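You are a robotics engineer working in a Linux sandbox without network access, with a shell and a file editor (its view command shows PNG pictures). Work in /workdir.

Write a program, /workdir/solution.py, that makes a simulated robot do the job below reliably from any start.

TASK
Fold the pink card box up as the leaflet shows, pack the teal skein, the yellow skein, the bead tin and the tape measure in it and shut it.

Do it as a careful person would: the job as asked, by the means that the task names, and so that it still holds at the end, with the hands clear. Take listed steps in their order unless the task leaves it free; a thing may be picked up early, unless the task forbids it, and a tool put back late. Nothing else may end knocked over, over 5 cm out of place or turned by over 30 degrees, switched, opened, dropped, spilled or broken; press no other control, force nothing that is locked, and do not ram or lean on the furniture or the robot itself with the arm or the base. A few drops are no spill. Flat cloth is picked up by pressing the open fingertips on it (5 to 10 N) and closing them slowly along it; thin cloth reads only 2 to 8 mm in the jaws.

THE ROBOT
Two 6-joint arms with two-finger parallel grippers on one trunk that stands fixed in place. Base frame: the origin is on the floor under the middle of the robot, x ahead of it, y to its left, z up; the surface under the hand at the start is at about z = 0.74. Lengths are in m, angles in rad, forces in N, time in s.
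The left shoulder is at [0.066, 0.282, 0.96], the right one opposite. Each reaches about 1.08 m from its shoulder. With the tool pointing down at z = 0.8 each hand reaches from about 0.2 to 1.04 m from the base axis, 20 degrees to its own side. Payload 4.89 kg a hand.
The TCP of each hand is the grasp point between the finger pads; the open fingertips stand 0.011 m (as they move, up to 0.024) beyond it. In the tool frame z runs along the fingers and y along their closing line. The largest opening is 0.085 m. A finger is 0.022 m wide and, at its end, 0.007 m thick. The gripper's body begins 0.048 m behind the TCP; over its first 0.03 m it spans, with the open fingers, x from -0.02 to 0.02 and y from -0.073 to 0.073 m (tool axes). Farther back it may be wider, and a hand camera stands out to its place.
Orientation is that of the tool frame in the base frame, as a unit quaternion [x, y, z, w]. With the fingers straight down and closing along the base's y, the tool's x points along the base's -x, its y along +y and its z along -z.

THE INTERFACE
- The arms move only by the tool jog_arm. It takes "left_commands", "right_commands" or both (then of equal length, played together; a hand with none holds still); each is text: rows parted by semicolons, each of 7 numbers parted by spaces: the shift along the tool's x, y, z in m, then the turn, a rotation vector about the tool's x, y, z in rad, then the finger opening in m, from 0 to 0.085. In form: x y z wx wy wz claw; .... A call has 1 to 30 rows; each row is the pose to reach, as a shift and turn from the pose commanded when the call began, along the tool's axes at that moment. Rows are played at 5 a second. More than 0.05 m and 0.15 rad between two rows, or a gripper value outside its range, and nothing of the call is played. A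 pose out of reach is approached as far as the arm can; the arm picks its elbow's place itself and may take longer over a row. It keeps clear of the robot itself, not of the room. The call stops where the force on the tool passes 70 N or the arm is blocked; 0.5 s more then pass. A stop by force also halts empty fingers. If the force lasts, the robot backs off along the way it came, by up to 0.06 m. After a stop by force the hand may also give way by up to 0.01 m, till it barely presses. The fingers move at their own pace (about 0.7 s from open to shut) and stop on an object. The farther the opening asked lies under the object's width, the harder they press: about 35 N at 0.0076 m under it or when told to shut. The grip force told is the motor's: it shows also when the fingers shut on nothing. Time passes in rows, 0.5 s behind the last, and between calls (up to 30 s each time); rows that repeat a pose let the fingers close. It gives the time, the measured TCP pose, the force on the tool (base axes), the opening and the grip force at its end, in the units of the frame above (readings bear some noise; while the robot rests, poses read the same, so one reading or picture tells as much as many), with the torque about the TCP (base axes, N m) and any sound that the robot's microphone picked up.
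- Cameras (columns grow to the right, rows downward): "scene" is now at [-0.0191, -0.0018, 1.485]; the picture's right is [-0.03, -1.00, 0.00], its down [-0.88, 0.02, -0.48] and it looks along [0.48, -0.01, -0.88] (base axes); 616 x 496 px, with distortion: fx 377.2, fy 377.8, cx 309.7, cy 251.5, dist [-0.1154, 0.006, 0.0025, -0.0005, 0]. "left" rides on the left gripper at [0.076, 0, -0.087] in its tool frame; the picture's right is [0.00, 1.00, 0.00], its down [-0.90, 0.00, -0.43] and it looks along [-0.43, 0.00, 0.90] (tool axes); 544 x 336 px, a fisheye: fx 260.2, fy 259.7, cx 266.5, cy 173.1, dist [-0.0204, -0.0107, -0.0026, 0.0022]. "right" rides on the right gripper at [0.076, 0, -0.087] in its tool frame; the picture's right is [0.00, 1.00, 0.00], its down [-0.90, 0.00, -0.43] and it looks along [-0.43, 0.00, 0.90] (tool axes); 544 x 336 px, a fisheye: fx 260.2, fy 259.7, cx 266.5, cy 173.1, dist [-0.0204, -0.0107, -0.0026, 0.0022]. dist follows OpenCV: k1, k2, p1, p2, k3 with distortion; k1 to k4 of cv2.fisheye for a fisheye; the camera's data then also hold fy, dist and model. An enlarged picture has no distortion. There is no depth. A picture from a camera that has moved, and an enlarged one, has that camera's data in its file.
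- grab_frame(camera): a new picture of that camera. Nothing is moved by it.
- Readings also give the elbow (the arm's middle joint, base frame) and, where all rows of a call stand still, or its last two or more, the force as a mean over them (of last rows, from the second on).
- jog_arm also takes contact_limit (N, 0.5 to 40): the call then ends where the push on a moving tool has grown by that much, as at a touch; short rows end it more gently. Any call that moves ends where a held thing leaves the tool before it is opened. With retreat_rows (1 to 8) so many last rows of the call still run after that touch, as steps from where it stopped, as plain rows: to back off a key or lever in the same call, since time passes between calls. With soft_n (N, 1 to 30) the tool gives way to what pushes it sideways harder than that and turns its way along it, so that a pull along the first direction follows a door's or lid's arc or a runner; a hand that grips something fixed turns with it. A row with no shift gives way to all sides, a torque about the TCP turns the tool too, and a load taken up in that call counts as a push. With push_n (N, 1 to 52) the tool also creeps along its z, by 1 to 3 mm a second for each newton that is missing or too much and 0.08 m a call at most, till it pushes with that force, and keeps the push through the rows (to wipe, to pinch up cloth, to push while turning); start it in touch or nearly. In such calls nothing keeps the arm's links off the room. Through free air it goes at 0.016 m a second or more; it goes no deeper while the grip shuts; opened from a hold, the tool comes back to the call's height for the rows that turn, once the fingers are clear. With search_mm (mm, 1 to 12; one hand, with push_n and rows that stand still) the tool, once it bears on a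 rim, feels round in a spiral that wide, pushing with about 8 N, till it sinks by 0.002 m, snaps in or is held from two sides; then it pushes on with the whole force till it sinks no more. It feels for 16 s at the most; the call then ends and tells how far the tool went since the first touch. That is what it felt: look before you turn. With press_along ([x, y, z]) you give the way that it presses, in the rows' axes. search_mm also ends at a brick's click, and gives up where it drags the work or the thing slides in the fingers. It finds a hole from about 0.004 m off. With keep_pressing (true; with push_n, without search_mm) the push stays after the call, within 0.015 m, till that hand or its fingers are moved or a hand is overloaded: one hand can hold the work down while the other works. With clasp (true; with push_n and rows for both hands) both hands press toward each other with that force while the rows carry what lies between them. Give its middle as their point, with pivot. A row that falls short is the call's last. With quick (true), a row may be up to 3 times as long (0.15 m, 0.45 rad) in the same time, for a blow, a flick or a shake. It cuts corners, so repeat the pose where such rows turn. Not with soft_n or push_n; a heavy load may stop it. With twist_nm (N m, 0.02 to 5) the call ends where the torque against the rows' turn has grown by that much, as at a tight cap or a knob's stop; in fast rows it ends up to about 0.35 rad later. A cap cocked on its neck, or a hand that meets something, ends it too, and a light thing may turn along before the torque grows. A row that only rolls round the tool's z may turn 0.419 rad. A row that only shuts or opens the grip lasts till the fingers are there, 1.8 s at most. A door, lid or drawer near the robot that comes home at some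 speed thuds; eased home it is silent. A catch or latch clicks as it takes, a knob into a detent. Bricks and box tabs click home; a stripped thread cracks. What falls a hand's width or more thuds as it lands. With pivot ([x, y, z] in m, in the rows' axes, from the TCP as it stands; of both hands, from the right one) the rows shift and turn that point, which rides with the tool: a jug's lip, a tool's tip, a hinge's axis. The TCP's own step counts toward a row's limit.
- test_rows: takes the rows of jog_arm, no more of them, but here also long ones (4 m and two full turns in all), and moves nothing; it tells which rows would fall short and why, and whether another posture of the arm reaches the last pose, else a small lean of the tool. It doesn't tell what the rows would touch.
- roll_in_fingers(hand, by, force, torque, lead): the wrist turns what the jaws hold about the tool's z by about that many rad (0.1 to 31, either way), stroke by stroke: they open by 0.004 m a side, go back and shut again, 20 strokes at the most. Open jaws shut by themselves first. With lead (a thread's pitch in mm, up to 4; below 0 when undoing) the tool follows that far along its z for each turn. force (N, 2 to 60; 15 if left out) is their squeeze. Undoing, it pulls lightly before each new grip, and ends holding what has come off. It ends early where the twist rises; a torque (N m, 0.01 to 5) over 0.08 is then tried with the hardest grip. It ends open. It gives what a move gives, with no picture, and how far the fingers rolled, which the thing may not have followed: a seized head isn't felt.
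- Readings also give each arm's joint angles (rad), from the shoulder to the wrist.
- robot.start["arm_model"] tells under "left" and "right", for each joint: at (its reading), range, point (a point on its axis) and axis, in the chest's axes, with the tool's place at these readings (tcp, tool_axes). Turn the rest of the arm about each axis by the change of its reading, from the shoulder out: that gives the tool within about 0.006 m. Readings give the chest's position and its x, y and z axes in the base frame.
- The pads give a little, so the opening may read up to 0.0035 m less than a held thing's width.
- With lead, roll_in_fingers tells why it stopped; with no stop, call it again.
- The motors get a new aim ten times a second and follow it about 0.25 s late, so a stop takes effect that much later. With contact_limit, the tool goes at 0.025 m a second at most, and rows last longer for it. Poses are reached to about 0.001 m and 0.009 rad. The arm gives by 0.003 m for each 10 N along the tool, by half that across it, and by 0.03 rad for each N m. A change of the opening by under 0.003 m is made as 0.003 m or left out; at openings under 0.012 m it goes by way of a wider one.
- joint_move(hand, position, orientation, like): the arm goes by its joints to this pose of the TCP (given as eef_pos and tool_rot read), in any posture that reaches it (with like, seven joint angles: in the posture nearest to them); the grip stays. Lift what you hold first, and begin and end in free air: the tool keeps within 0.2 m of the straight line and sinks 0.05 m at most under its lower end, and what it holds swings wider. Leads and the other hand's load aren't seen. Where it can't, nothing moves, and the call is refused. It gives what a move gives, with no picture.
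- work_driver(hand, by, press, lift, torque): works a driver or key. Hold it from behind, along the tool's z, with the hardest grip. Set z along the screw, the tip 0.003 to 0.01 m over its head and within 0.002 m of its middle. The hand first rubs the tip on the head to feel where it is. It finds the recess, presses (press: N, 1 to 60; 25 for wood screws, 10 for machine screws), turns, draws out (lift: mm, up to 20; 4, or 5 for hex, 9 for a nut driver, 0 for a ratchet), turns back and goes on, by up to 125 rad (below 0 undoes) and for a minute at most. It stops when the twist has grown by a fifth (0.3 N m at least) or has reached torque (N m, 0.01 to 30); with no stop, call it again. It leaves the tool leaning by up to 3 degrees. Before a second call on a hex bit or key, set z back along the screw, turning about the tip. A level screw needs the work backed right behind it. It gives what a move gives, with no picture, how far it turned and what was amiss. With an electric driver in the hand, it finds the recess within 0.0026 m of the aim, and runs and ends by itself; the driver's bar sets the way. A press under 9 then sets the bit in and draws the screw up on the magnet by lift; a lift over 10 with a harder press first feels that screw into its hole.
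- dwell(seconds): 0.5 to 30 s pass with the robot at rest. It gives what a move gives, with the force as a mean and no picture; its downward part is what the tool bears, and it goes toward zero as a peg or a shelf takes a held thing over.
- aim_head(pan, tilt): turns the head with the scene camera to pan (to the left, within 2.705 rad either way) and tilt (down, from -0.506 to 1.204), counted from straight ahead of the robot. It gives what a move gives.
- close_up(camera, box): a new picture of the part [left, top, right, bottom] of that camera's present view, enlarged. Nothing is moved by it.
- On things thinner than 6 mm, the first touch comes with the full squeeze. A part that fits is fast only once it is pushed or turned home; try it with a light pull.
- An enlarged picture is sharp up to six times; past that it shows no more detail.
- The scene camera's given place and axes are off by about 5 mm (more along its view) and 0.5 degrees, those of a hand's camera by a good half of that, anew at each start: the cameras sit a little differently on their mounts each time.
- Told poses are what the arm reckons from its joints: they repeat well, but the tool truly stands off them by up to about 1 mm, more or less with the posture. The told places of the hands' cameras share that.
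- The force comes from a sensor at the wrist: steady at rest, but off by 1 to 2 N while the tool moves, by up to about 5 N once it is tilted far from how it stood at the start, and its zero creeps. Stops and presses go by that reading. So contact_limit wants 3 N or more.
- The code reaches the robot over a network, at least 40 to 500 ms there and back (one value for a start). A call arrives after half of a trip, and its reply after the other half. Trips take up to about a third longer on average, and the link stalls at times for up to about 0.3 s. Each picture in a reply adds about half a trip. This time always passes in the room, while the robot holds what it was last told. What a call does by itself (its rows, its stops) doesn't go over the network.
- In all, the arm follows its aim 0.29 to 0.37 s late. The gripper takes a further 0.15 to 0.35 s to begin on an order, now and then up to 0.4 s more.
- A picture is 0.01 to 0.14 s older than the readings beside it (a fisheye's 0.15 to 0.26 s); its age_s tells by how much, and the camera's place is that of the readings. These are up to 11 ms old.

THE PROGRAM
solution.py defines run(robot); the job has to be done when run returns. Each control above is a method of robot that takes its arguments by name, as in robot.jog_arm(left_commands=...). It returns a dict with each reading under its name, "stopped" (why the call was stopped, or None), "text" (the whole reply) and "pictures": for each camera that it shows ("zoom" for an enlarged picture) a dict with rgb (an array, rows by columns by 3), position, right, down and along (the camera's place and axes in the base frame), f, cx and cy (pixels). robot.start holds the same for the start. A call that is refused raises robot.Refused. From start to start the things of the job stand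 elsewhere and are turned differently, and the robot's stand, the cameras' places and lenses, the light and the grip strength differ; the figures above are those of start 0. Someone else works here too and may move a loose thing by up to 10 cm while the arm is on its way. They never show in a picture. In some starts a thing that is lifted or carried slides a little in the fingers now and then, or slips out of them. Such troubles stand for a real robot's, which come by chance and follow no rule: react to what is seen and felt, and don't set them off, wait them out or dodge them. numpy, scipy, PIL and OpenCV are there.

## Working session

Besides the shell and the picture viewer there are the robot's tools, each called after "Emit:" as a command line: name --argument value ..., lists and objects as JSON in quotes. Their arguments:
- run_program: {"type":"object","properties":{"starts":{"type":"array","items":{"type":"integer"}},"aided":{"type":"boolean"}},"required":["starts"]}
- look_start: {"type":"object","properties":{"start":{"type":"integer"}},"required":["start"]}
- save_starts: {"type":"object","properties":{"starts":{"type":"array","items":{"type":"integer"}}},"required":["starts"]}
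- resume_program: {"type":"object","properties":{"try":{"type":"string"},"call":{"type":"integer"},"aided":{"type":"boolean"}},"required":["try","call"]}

Start 0 reads:
time_s: 0.0
left_eef_pos: [0.6002, 0.308, 1.0064]
left_tool_rot: [0.0, 1.0, 0.0, 0.001]
left_ft_force: [0.0, 0.0, 0.0]
left_ft_torque: [0.0, 0.0, 0.0]
left_width: 0.0851
left_grasp_force: 0.1
left_joint angles: [-0.04, 0.155, 0.0, 1.758, 1.915, 1.571, -0.04]
left_elbow: [0.1259, 0.4158, 1.38]
right_eef_pos: [0.5711, -0.1984, 0.9803]
right_tool_rot: [0.0, 1.0, 0.0, 0.0]
right_ft_force: [0.0, 0.0, 0.0]
right_ft_torque: [0.0, 0.0, 0.0]
right_width: 0.0851
right_grasp_force: 0.1
right_joint angles: [0.166, 0.192, 0.0, 1.785, 1.976, 1.571, 0.168]
right_elbow: [0.139, -0.4001, 1.377]
chest position: [-0.0001, -0.0, 0.96]
chest axes: [[1.0, 0.0, 0.0], [0.0, 1.0, 0.0], [0.0, 0.0, 1.0]]
head pan, tilt: [-0.028, 1.068]
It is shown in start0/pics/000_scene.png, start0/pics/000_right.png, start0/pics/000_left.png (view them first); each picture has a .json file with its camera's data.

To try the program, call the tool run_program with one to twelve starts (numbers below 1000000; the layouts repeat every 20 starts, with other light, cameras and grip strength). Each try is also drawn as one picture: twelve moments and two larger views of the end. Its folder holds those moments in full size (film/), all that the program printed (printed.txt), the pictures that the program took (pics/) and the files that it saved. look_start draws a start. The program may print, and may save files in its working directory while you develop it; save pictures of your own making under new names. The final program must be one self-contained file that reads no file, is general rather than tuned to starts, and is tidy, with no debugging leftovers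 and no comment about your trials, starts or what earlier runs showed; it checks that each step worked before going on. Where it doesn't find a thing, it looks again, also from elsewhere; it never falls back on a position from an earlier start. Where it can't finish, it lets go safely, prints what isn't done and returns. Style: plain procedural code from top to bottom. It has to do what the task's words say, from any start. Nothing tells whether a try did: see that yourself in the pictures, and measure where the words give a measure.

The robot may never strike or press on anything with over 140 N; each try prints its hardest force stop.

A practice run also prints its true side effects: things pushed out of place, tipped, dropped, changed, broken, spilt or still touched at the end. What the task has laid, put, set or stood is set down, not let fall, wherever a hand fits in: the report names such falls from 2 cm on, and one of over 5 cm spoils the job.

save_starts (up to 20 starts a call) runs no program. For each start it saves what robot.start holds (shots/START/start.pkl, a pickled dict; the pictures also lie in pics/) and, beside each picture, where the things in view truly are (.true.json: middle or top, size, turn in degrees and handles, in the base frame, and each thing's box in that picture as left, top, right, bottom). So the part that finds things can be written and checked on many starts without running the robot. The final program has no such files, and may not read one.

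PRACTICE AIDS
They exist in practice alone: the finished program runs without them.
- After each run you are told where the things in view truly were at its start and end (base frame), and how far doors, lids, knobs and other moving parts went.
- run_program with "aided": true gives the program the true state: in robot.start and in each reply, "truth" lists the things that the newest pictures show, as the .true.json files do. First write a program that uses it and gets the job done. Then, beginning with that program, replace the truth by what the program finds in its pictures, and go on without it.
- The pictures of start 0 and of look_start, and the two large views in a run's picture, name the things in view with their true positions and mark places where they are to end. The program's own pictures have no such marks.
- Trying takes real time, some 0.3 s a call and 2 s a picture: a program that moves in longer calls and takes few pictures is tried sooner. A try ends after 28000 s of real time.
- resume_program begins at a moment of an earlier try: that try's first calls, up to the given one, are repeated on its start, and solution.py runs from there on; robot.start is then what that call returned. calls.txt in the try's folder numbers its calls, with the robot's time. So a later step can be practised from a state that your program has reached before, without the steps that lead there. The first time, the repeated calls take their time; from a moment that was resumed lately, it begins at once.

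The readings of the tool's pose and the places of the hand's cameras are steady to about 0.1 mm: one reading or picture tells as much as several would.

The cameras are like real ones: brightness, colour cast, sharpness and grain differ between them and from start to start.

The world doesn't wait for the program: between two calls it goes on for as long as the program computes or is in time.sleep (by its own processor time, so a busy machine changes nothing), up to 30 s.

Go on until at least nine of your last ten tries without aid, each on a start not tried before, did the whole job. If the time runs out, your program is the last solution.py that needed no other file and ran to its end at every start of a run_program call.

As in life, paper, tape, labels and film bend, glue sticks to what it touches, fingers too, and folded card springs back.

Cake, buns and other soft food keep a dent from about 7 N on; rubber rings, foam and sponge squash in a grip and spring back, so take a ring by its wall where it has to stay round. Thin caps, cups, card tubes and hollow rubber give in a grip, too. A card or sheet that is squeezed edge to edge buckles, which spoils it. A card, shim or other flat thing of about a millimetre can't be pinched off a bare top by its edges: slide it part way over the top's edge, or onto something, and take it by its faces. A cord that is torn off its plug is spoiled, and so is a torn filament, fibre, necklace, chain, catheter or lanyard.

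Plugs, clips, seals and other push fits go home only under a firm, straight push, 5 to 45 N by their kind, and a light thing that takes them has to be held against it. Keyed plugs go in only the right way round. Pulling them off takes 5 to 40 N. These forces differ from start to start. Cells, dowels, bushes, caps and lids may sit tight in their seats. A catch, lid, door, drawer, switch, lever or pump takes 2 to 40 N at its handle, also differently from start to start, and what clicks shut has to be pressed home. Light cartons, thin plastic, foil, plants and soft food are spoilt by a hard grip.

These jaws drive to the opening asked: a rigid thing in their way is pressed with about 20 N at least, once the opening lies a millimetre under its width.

```bash
cd /workdir; ls -laR . | head -50; cat start0/pics/*.json; nproc; free -g; python3 -V; pip list 2>/dev/null
```

```text
.:
total 16
drwxr-xr-x  4 agent agent 4096 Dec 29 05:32 .
drwxr-xr-x 22 root  root  4096 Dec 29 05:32 ..
drwxr-xr-x  2 agent agent 4096 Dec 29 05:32 pics
drwxr-xr-x  3 agent agent 4096 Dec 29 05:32 start0

./pics:
total 8
drwxr-xr-x 2 agent agent 4096 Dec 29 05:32 .
drwxr-xr-x 4 agent agent 4096 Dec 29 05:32 ..

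./start0:
total 12
drwxr-xr-x 3 agent agent 4096 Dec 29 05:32 .
drwxr-xr-x 4 agent agent 4096 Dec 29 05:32 ..
drwxr-xr-x 2 agent agent 4096 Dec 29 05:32 pics

./start0/pics:
total 916
drwxr-xr-x 2 agent agent   4096 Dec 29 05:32 .
drwxr-xr-x 3 agent agent   4096 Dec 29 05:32 ..
-rw-r--r-- 1 agent agent    274 Jan  1  1970 000_left.json
-rw-r--r-- 1 agent agent 292495 Jan  1  1970 000_left.png
-rw-r--r-- 1 agent agent    275 Jan  1  1970 000_right.json
-rw-r--r-- 1 agent agent 217626 Jan  1  1970 000_right.png
-rw-r--r-- 1 agent agent    278 Jan  1  1970 000_scene.json
-rw-r--r-- 1 agent agent 401137 Jan  1  1970 000_scene.png
{"position": [0.5233, 0.3079, 1.0935], "right": [0.0007, 1.0, 0.0001], "down": [0.9026, -0.0006, 0.4305], "along": [0.4305, -0.0002, -0.9026], "f": 260.2, "cx": 266.5, "cy": 173.1, "fy": 259.7, "dist": [-0.0204, -0.0107, -0.0026, 0.0022], "model": "fisheye", "age_s": 0.226}{"position": [0.4952, -0.1978, 1.0673], "right": [0.001, 1.0, -0.0005], "down": [0.9032, -0.0007, 0.4293], "along": [0.4293, -0.0009, -0.9032], "f": 260.2, "cx": 266.5, "cy": 173.1, "fy": 259.7, "dist": [-0.0204, -0.0107, -0.0026, 0.0022], "model": "fisheye", "age_s": 0.187}{"position": [-0.0191, -0.0018, 1.485], "right": [-0.0277, -0.9996, 0.0], "down": [-0.8762, 0.0243, -0.4813], "along": [0.4811, -0.0134, -0.8765], "f": 377.2, "cx": 309.7, "cy": 251.5, "fy": 377.8, "dist": [-0.1154, 0.006, 0.0025, -0.0005, 0], "model": "radial", "age_s": 0.023}2
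               total        used        free      shared  buff/cache   available
Mem:               3           0           3           0           0           3
Swap:              0           0           0
Python 3.13.15
```

View /workdir/start0/pics/000_scene.png

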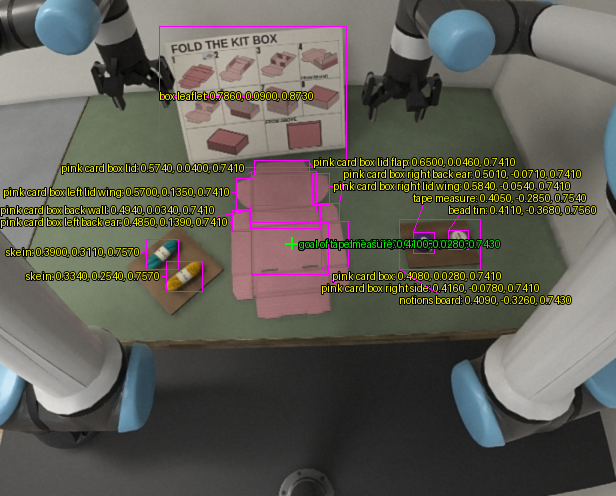

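View /workdir/start0/pics/000_right.png

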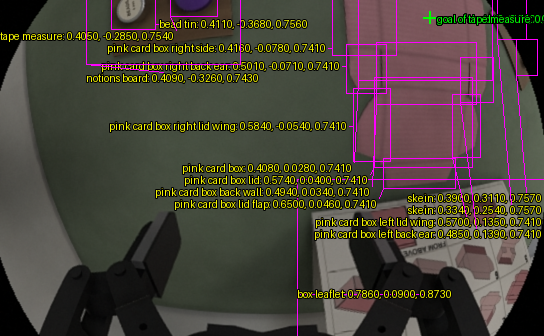

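View /workdir/start0/pics/000_left.png

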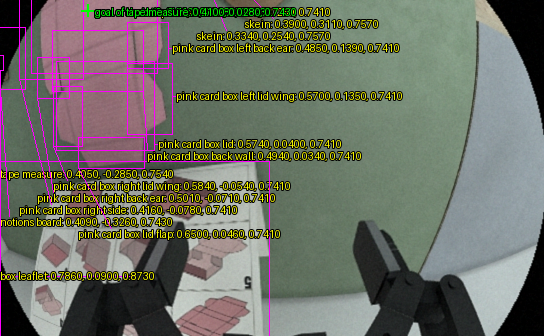

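Emit:
save_starts --starts '[0,1,2,3,4,5,6,7,8,9,10,11,12,13,14,15,16,17,18,19]'

```text
shots/0: start.pkl, pics/000_scene.true.json, pics/000_right.true.json, pics/000_left.true.json
shots/1: start.pkl, pics/000_scene.true.json, pics/000_right.true.json, pics/000_left.true.json
shots/2: start.pkl, pics/000_scene.true.json, pics/000_right.true.json, pics/000_left.true.json
shots/3: start.pkl, pics/000_scene.true.json, pics/000_right.true.json, pics/000_left.true.json
shots/4: start.pkl, pics/000_scene.true.json, pics/000_right.true.json, pics/000_left.true.json
shots/5: start.pkl, pics/000_scene.true.json, pics/000_right.true.json, pics/000_left.true.json
shots/6: start.pkl, pics/000_scene.true.json, pics/000_right.true.json, pics/000_left.true.json
shots/7: start.pkl, pics/000_scene.true.json, pics/000_right.true.json, pics/000_left.true.json
shots/8: start.pkl, pics/000_scene.true.json, pics/000_right.true.json, pics/000_left.true.json
shots/9: start.pkl, pics/000_scene.true.json, pics/000_right.true.json, pics/000_left.true.json
shots/10: start.pkl, pics/000_scene.true.json, pics/000_right.true.json, pics/000_left.true.json
shots/11: start.pkl, pics/000_scene.true.json, pics/000_right.true.json, pics/000_left.true.json
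shots/12: start.pkl, pics/000_scene.true.json, pics/000_right.true.json, pics/000_left.true.json
shots/13: start.pkl, pics/000_scene.true.json, pics/000_right.true.json, pics/000_left.true.json
shots/14: start.pkl, pics/000_scene.true.json, pics/000_right.true.json, pics/000_left.true.json
shots/15: start.pkl, pics/000_scene.true.json, pics/000_right.true.json, pics/000_left.true.json
shots/16: start.pkl, pics/000_scene.true.json, pics/000_right.true.json, pics/000_left.true.json
shots/17: start.pkl, pics/000_scene.true.json, pics/000_right.true.json, pics/000_left.true.json
shots/18: start.pkl, pics/000_scene.true.json, pics/000_right.true.json, pics/000_left.true.json
shots/19: start.pkl, pics/000_scene.true.json, pics/000_right.true.json, pics/000_left.true.json
```

```bash
cd /workdir; cat > solution.py <<'EOF'
import numpy as np
from PIL import Image
def run(robot):
    print({k:(v if k not in('pictures',) else list(v)) for k,v in robot.start.items()})
    def cu(name, box):
        r = robot.close_up(camera='scene', box=box)
        p = r['pictures']['zoom']
        print(name, {k:v for k,v in p.items() if k!='rgb'}, p['rgb'].shape, r['text'])
        Image.fromarray(p['rgb']).save(name+'.png')
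    cu('leaf', [155,20,355,170])
    cu('leaf_a', [160,45,260,125])
    cu('leaf_b', [250,40,350,120])
    cu('leaf_c', [175,90,275,170])
    cu('leaf_d', [250,85,350,165])
    cu('box', [200,150,400,330])
    cu('box_a', [220,240,340,330])
    cu('box_b', [220,150,340,240])
    cu('sk', [130,225,235,320])
    cu('no', [390,205,495,285])
EOF
```

```text
(no output)
```

Emit:
run_program --starts '[0]' --aided true

```text
start 0: the program ran to its end; ended at 3 s after 10 calls; force stops 0; side effects: none; picture: runs/002_start0/film.png
truly, at the start (base frame, m): pink card box middle [0.408, 0.028, 0.741], turned -86.0 degrees; skein middle [0.39, 0.311, 0.757], turned 140.0 degrees; pink card box inside top [0.41, 0.028, 0.743], turned -86.0 degrees; skein middle [0.334, 0.254, 0.757], turned 131.0 degrees; bead tin middle [0.411, -0.368, 0.756], turned -170.0 degrees; tape measure middle [0.405, -0.285, 0.754], turned -148.0 degrees; pink card box right lid wing middle [0.584, -0.054, 0.741], turned to 0.0 degrees (shut 90.0, open 0.0); pink card box right back ear middle [0.501, -0.071, 0.741], turned to 0.0 degrees (shut 90.0, open 0.0); pink card box right side middle [0.416, -0.078, 0.741], turned to -0.0 degrees (shut 90.0, open 0.0); notions board middle [0.409, -0.326, 0.743], turned -178.0 degrees; pink card box left lid wing middle [0.57, 0.135, 0.741], turned to 0.0 degrees (shut 90.0, open 0.0); pink card box left back ear middle [0.485, 0.139, 0.741], turned to 0.0 degrees (shut 90.0, open 0.0); box leaflet middle [0.786, 0.09, 0.873], turned -83.0 degrees; pink card box lid middle [0.574, 0.04, 0.741], turned to -0.0 degrees (shut 90.0, open 0.0); pink card box back wall middle [0.494, 0.034, 0.741], turned to -0.0 degrees (shut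 90.0, open 0.0); pink card box lid flap middle [0.65, 0.046, 0.741], turned to 0.0 degrees (shut 90.0, open 0.0)
truly, at the end (base frame, m): pink card box middle [0.408, 0.028, 0.741], turned -86.0 degrees; skein middle [0.39, 0.311, 0.757], turned 140.0 degrees; pink card box inside top [0.41, 0.028, 0.743], turned -86.0 degrees; skein middle [0.334, 0.254, 0.757], turned 131.0 degrees; bead tin middle [0.411, -0.368, 0.756], turned -170.0 degrees; tape measure middle [0.405, -0.285, 0.754], turned -148.0 degrees; pink card box right lid wing middle [0.584, -0.054, 0.741], turned to 0.0 degrees (shut 90.0, open 0.0); pink card box right back ear middle [0.501, -0.071, 0.741], turned to 0.0 degrees (shut 90.0, open 0.0); pink card box right side middle [0.416, -0.078, 0.741], turned to -0.0 degrees (shut 90.0, open 0.0); notions board middle [0.409, -0.326, 0.743], turned -178.0 degrees; pink card box left lid wing middle [0.57, 0.135, 0.741], turned to 0.0 degrees (shut 90.0, open 0.0); pink card box left back ear middle [0.485, 0.139, 0.741], turned to 0.0 degrees (shut 90.0, open 0.0); box leaflet middle [0.786, 0.09, 0.873], turned -83.0 degrees; pink card box lid middle [0.574, 0.04, 0.741], turned to -0.0 degrees (shut 90.0, open 0.0); pink card box back wall middle [0.494, 0.034, 0.741], turned to -0.0 degrees (shut 90.0, open 0.0); pink card box lid flap middle [0.65, 0.046, 0.741], turned to 0.0 degrees (shut 90.0, open 0.0)
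truly, parts that move: pink card box right lid wing turns from 90 (shut) to 0 (open) degrees: 0 at the start, 0 to 0 on the way, 0 at the end; pink card box right back ear turns from 90 (shut) to 0 (open) degrees: 0 at the start, 0 to 0 on the way, 0 at the end; pink card box right side turns from 90 (shut) to 0 (open) degrees: -0 at the start, -0 to -0 on the way, -0 at the end; pink card box left lid wing turns from 90 (shut) to 0 (open) degrees: 0 at the start, 0 to 0 on the way, 0 at the end; pink card box left back ear turns from 90 (shut) to 0 (open) degrees: 0 at the start, 0 to 0 on the way, 0 at the end; pink card box lid turns from 90 (shut) to 0 (open) degrees: -0 at the start, -0 to -0 on the way, -0 at the end; pink card box back wall turns from 90 (shut) to 0 (open) degrees: -0 at the start, -0 to -0 on the way, -0 at the end; pink card box lid flap turns from 90 (shut) to 0 (open) degrees: 0 at the start, 0 to 0 on the way, 0 at the end
_s': 0.046} (500, 616, 3) 5.48 times; it has an f, cx and cy of its own
leaf_b {'position': array([-0.0191, -0.0018,  1.485 ]), 'right': array([-0.0277, -0.9996,  0.    ]), 'down': array([-0.8762,  0.0243, -0.4813]), 'along': array([ 0.4811, -0.0134, -0.8765]), 'f': 2147.6, 'cx': 365.7, 'cy': 1260.7, 'age_s': 0.037} (500, 616, 3) 5.69 times; it has an f, cx and cy of its own
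leaf_c {'position': array([-0.0191, -0.0018,  1.485 ]), 'right': array([-0.0277, -0.9996,  0.    ]), 'down': array([-0.8762,  0.0243, -0.4813]), 'along': array([ 0.4811, -0.0134, -0.8765]), 'f': 2189.4, 'cx': 816.4, 'cy': 976.8, 'age_s': 0.037} (500, 616, 3) 5.80 times; it has an f, cx and cy of its own
leaf_d {'position': array([-0.0191, -0.0018,  1.485 ]), 'right': array([-0.0277, -0.9996,  0.    ]), 'down': array([-0.8762,  0.0243, -0.4813]), 'along': array([ 0.4811, -0.0134, -0.8765]), 'f': 2238.3, 'cx': 366.9, 'cy': 1016.8, 'age_s': 0.047} (500, 616, 3) 5.93 times; it has an f, cx and cy of its own
box {'position': array([-0.0191, -0.0018,  1.485 ]), 'right': array([-0.0277, -0.9996,  0.    ]), 'down': array([-0.8762,  0.0243, -0.4813]), 'along': array([ 0.4811, -0.0134, -0.8765]), 'f': 1032.5, 'cx': 335.3, 'cy': 283.4, 'age_s': 0.03} (500, 616, 3) 2.74 times; it has an f, cx and cy of its own
box_a {'position': array([-0.0191, -0.0018,  1.485 ]), 'right': array([-0.0277, -0.9996,  0.    ]), 'down': array([-0.8762,  0.0243, -0.4813]), 'along': array([ 0.4811, -0.0134, -0.8765]), 'f': 1919.1, 'cx': 460.8, 'cy': 78.4, 'age_s': 0.034} (500, 616, 3) 5.09 times; it has an f, cx and cy of its own
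box_b {'position': array([-0.0191, -0.0018,  1.485 ]), 'right': array([-0.0277, -0.9996,  0.    ]), 'down': array([-0.8762,  0.0243, -0.4813]), 'along': array([ 0.4811, -0.0134, -0.8765]), 'f': 1906.6, 'cx': 460.8, 'cy': 539.9, 'age_s': 0.027} (500, 616, 3) 5.05 times; it has an f, cx and cy of its own
sk {'position': array([-0.0191, -0.0018,  1.485 ]), 'right': array([-0.0277, -0.9996,  0.    ]), 'down': array([-0.8762,  0.0243, -0.4813]), 'along': array([ 0.4811, -0.0134, -0.8765]), 'f': 1934.1, 'cx': 975.2, 'cy': 140.5, 'age_s': 0.037} (500, 616, 3) 5.13 times; it has an f, cx and cy of its own
no {'position': array([-0.0191, -0.0018,  1.485 ]), 'right': array([-0.0277, -0.9996,  0.    ]), 'down': array([-0.8762,  0.0243, -0.4813]), 'along': array([ 0.4811, -0.0134, -0.8765]), 'f': 2097.5, 'cx': -449.3, 'cy': 289.0, 'age_s': 0.044} (500, 616, 3) 5.56 times; it has an f, cx and cy of its own
```

```bash
cd /workdir; ls -R runs | head -60; head -c 6000 runs/002_start0/printed.txt; echo; cat shots/0/pics/000_scene.true.json
```

```text
runs:
002_start0

runs/002_start0:
box.png
box_a.png
box_b.png
calls.txt
film
film.png
leaf.png
leaf_a.png
leaf_b.png
leaf_c.png
leaf_d.png
no.png
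pics
printed.txt
sk.png
solution.py

runs/002_start0/film:
00_0s.png
01_0s.png
02_0s.png
03_0s.png
04_0s.png
05_0s.png
06_3s.png
07_3s.png
08_3s.png
09_3s.png
10_3s.png
11_3s.png

runs/002_start0/pics:
000_left.json
000_left.png
000_right.json
000_right.png
000_scene.json
000_scene.png
001_zoom.json
001_zoom.png
002_zoom.json
002_zoom.png
003_zoom.json
003_zoom.png
004_zoom.json
004_zoom.png
005_zoom.json
005_zoom.png
006_zoom.json
006_zoom.png
007_zoom.json
007_zoom.png
008_zoom.json
008_zoom.png
009_zoom.json
009_zoom.png
{'stopped': None, 'text': 'time_s: 0.0\nleft_eef_pos: [0.6002, 0.308, 1.0064]\nleft_tool_rot: [0.0, 1.0, 0.0, 0.001]\nleft_ft_force: [0.0, 0.0, 0.0]\nleft_ft_torque: [0.0, 0.0, 0.0]\nleft_width: 0.0851\nleft_grasp_force: 0.1\nleft_joint angles: [-0.04, 0.155, 0.0, 1.758, 1.915, 1.571, -0.04]\nleft_elbow: [0.1259, 0.4158, 1.38]\nright_eef_pos: [0.5711, -0.1984, 0.9803]\nright_tool_rot: [0.0, 1.0, 0.0, 0.0]\nright_ft_force: [0.0, 0.0, 0.0]\nright_ft_torque: [0.0, 0.0, 0.0]\nright_width: 0.0851\nright_grasp_force: 0.1\nright_joint angles: [0.166, 0.192, 0.0, 1.785, 1.976, 1.571, 0.168]\nright_elbow: [0.139, -0.4001, 1.377]\nchest position: [-0.0001, -0.0, 0.96]\nchest axes: [[1.0, 0.0, 0.0], [0.0, 1.0, 0.0], [0.0, 0.0, 1.0]]\nhead pan, tilt: [-0.028, 1.068]', 'time_s': 0.0, 'left_eef_pos': [0.6002, 0.308, 1.0064], 'left_tool_rot': [0.0, 1.0, 0.0, 0.001], 'left_ft_force': [0.0, 0.0, 0.0], 'left_ft_torque': [0.0, 0.0, 0.0], 'left_width': 0.0851, 'left_grasp_force': 0.1, 'left_joint angles': [-0.04, 0.155, 0.0, 1.758, 1.915, 1.571, -0.04], 'left_elbow': [0.1259, 0.4158, 1.38], 'right_eef_pos': [0.5711, -0.1984, 0.9803], 'right_tool_rot': [0.0, 1.0, 0.0, 0.0], 'right_ft_force': [0.0, 0.0, 0.0], 'right_ft_torque': [0.0, 0.0, 0.0], 'right_width': 0.0851, 'right_grasp_force':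 0.1, 'right_joint angles': [0.166, 0.192, 0.0, 1.785, 1.976, 1.571, 0.168], 'right_elbow': [0.139, -0.4001, 1.377], 'chest position': [-0.0001, -0.0, 0.96], 'chest axes': [[1.0, 0.0, 0.0], [0.0, 1.0, 0.0], [0.0, 0.0, 1.0]], 'head pan, tilt': [-0.028, 1.068], 'truth': [{'name': 'pink card box', 'centre': [0.408, 0.028, 0.741], 'size': [0.163, 0.123, 0.003], 'yaw': -86.0, 'tilt': 0, 'foot_top_z': [0.74, 0.743]}, {'name': 'skein', 'centre': [0.39, 0.311, 0.757], 'size': [0.086, 0.03, 0.023], 'yaw': 140.0, 'tilt': 0, 'foot_top_z': [0.746, 0.769]}, {'name': 'pink card box inside', 'top': [0.41, 0.028, 0.743], 'size': [0.136, 0.086], 'yaw': -86.0}, {'name': 'skein', 'centre': [0.334, 0.254, 0.757], 'size': [0.086, 0.03, 0.023], 'yaw': 131.0, 'tilt': 0, 'foot_top_z': [0.746, 0.769]}, {'name': 'bead tin', 'centre': [0.411, -0.368, 0.756], 'size': [0.042, 0.042, 0.02], 'yaw': -170.0, 'tilt': 0, 'foot_top_z': [0.746, 0.766]}, {'name': 'tape measure', 'centre': [0.405, -0.285, 0.754], 'size': [0.053, 0.047, 0.017], 'yaw': -148.0, 'tilt': 0, 'foot_top_z': [0.746, 0.763]}, {'name': 'pink card box right lid wing', 'centre': [0.584, -0.054, 0.741], 'handles': [[0.596, -0.067, 0.741]], 'moves': 'turns', 'axis': [-1.0, -0.08, 0.0], 'pivot': [0.58, -0.037, 0.741], 'now': 0.0, 'shut_open': [90.0, 0.0]}, {'name': 'pink card box right back ear', 'centre': [0.501, -0.071, 0.741], 'handles': [[0.521, -0.065, 0.741]], 'moves': 'turns', 'axis': [0.08, -1.0, 0.0], 'pivot': [0.474, -0.074, 0.741], 'now': 0.0, 'shut_open': [90.0, 0.0]}, {'name': 'pink card box right side', 'centre': [0.416, -0.078, 0.741], 'moves': 'turns', 'axis': [-1.0, -0.08, 0.0], 'pivot': [0.414, -0.054, 0.741], 'now': -0.0, 'shut_open': [90.0, 0.0]}, {'name': 'notions board', 'centre': [0.409, -0.326, 0.743], 'size': [0.12,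 0.17, 0.006], 'yaw': -178.0, 'tilt': 0, 'foot_top_z': [0.74, 0.746]}, {'name': 'pink card box left lid wing', 'centre': [0.57, 0.135, 0.741], 'handles': [[0.58, 0.15, 0.741]], 'moves': 'turns', 'axis': [1.0, 0.08, 0.0], 'pivot': [0.568, 0.117, 0.741], 'now': 0.0, 'shut_open': [90.0, 0.0]}, {'name': 'pink card box left back ear', 'centre': [0.485, 0.139, 0.741], 'handles': [[0.507, 0.131, 0.741]], 'moves': 'turns', 'axis': [0.08, -1.0, 0.0], 'pivot': [0.458, 0.138, 0.741], 'now': 0.0, 'shut_open': [90.0, 0.0]}, {'name': 'box leaflet', 'centre': [0.786, 0.09, 0.873], 'size': [0.42, 0.193, 0.265], 'yaw': -83.0, 'tilt': 0, 'foot_top_z': [0.74, 1.005]}, {'name': 'pink card box lid', 'centre': [0.574, 0.04, 0.741], 'moves': 'turns', 'axis': [0.08, -1.0, 0.0], 'pivot': [0.518, 0.036, 0.741], 'now': -0.0, 'shut_open': [90.0, 0.0]}, {'name': 'pink card box back wall', 'centre': [0.494, 0.034, 0.741], 'moves': 'turns', 'axis': [0.08, -1.0, 0.0], 'pivot': [0.47, 0.032, 0.741], 'now': -0.0, 'shut_open': [90.0, 0.0]}, {'name': 'pink card box lid flap', 'centre': [0.65, 0.046, 0.741], 'handles': [[0.662, 0.047, 0.741]], 'moves': 'turns', 'axis': [0.08, -1.0, 0.0], 'pivot': [0.63, 0.044, 0.741], 'now': 0.0, 'shut_open': [90.0, 0.0]}], 'pictures': ['scene', 'right', 'left'], 'arm_model': {'left': {'at': [-0.04084, 0.15533, 0.0, 1.7572, 1.91375, 1.57097, -0.04049], 'range': [[-2.96706, 2.96706], [-1.65806, 1.95477], [0.0, 0.0], [0.03491, 2.86234], [-1.15192, 4.76475], [-2.96706, 2.96706], [-3.05433, 3.05433]], 'point': [[0.06, 0.42, 0.0], [0.0656, 0.2821, 0.0], [0.0656, 0.2821, 0.0], [0.126, 0.4157, 0.4199], [0.495, 0.4308, 0.2884], [0.5002, 0.3039, 0.2884], [0.6002, 0.308, 0.1886]], 'axis': [[0.0, 0.0, -1.0], [-0.0409, 0.9992, 0.0], [0.0, 0.0, 0.0], [-0.0409, 0.9992, 0.0], [0.0409, -0.9992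, 0.0], [0.9992, 0.0409, 0.0011], [-0.0011, -0.0002, 1.0]], 'slides': [False, False, False, False, False, False, False], 'tcp': [0.6004, 0.308, 0.0465], 'tool_axes': [[-1.0, -0.0004, -0.0011], [-0.0004, 1.0, 0.0002], [0.0011, 0.0002, -1.0]]}, 'right': {'at': [0.16668, 0.19164, 0.0, 1.78495, 1.97624, 1.57149, 0.16668], 'range': [[-2.96706, 2.96706], [-1.65806, 1.95477], [0.0, 0.0], [0.03491, 2.86234], [-1.15192, 4.76475], [-2.96706, 2.96706], [-3.05433, 3.05433]], 'point': [[0.06, -0.42, 0.0], [0.0371, -0.2839, 0.0], [0.0371, -0.2839, 0.0], [0.1387, -0.3997, 0.4172], [0.4939, -0.3399, 0.2625], [0.4728, -0.2147, 0.2625], [0.5714, -0.1982, 0.1624]], 'axis': [[0.0, 0.0, 1.0], [-0.1658, 0.9862, 0.0], [0.0, 0.0, 0.0], [-0.1658, 0.9862, 0.0], [0.1658, -0.9862, 0.0], [-0.9862, -0.1658, 0.0004], [-0.0003, -0.0007, -1.0]], 'slides': [False, False, False, False, False, False, False], 'tcp': [0.5713, -0.1983, 0.0204], 'tool_axes': [[-1.0, 0.0001, 0.0003], [0.0001, 1.0, -0.0007], [-0.0003, -0.0007, -1.0]]}}}
leaf {'position': array([-0.0191, -0.0018,  1.485 ]), 'right': array([-0.0277, -0.9996,  0.    ]),
{"time_s": 0.0, "things": [{"name": "pink card box", "centre": [0.408, 0.028, 0.741], "size": [0.163, 0.123, 0.003], "yaw": -86.0, "tilt": 0, "foot_top_z": [0.74, 0.743], "box": [251, 222, 328, 274]}, {"name": "skein", "centre": [0.39, 0.311, 0.757], "size": [0.086, 0.03, 0.023], "yaw": 140.0, "tilt": 0, "foot_top_z": [0.746, 0.769], "box": [146, 239, 178, 269]}, {"name": "pink card box inside", "top": [0.41, 0.028, 0.743], "size": [0.136, 0.086], "yaw": -86.0}, {"name": "skein", "centre": [0.334, 0.254, 0.757], "size": [0.086, 0.03, 0.023], "yaw": 131.0, "tilt": 0, "foot_top_z": [0.746, 0.769], "box": [166, 261, 202, 291]}, {"name": "bead tin", "centre": [0.411, -0.368, 0.756], "size":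 [0.042, 0.042, 0.02], "yaw": -170.0, "tilt": 0, "foot_top_z": [0.746, 0.766], "box": [448, 230, 468, 249]}, {"name": "tape measure", "centre": [0.405, -0.285, 0.754], "size": [0.053, 0.047, 0.017], "yaw": -148.0, "tilt": 0, "foot_top_z": [0.746, 0.763], "box": [413, 232, 434, 253]}, {"name": "pink card box right lid wing", "centre": [0.584, -0.054, 0.741], "handles": [[0.596, -0.067, 0.741]], "moves": "turns", "axis": [-1.0, -0.08, 0.0], "pivot": [0.58, -0.037, 0.741], "now": 0.0, "shut_open": [90.0, 0.0], "box": [312, 173, 329, 204]}, {"name": "pink card box right back ear", "centre": [0.501, -0.071, 0.741], "handles": [[0.521, -0.065, 0.741]], "moves": "turns", "axis": [0.08, -1.0, 0.0], "pivot": [0.474, -0.074, 0.741], "now": 0.0, "shut_open": [90.0, 0.0], "box": [319, 203, 339, 223]}, {"name": "pink card box right side", "centre": [0.416, -0.078, 0.741], "moves": "turns", "axis": [-1.0, -0.08, 0.0], "pivot": [0.414, -0.054, 0.741], "now": -0.0, "shut_open": [90.0, 0.0], "box": [321, 221, 348, 267]}, {"name": "notions board", "centre": [0.409, -0.326, 0.743], "size": [0.12, 0.17, 0.006], "yaw": -178.0, "tilt": 0, "foot_top_z": [0.74, 0.746], "box": [399, 219, 480, 269]}, {"name": "pink card box left lid wing", "centre": [0.57, 0.135, 0.741], "handles": [[0.58, 0.15, 0.741]], "moves": "turns", "axis": [1.0, 0.08, 0.0], "pivot": [0.568, 0.117, 0.741], "now": 0.0, "shut_open": [90.0, 0.0], "box": [236, 178, 253, 209]}, {"name": "pink card box left back ear", "centre": [0.485, 0.139, 0.741], "handles": [[0.507, 0.131, 0.741]], "moves": "turns", "axis": [0.08, -1.0, 0.0], "pivot": [0.458, 0.138, 0.741], "now": 0.0, "shut_open": [90.0, 0.0], "box": [232, 210, 251, 231]}, {"name": "box leaflet", "centre": [0.786, 0.09, 0.873], "size": [0.42, 0.193, 0.265], "yaw": -83.0, "tilt":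 0, "foot_top_z": [0.74, 1.005], "box": [159, 26, 346, 167]}, {"name": "pink card box lid", "centre": [0.574, 0.04, 0.741], "moves": "turns", "axis": [0.08, -1.0, 0.0], "pivot": [0.518, 0.036, 0.741], "now": -0.0, "shut_open": [90.0, 0.0], "box": [251, 171, 316, 211]}, {"name": "pink card box back wall", "centre": [0.494, 0.034, 0.741], "moves": "turns", "axis": [0.08, -1.0, 0.0], "pivot": [0.47, 0.032, 0.741], "now": -0.0, "shut_open": [90.0, 0.0], "box": [250, 205, 320, 228]}, {"name": "pink card box lid flap", "centre": [0.65, 0.046, 0.741], "handles": [[0.662, 0.047, 0.741]], "moves": "turns", "axis": [0.08, -1.0, 0.0], "pivot": [0.63, 0.044, 0.741], "now": 0.0, "shut_open": [90.0, 0.0], "box": [254, 160, 309, 175]}]}
```

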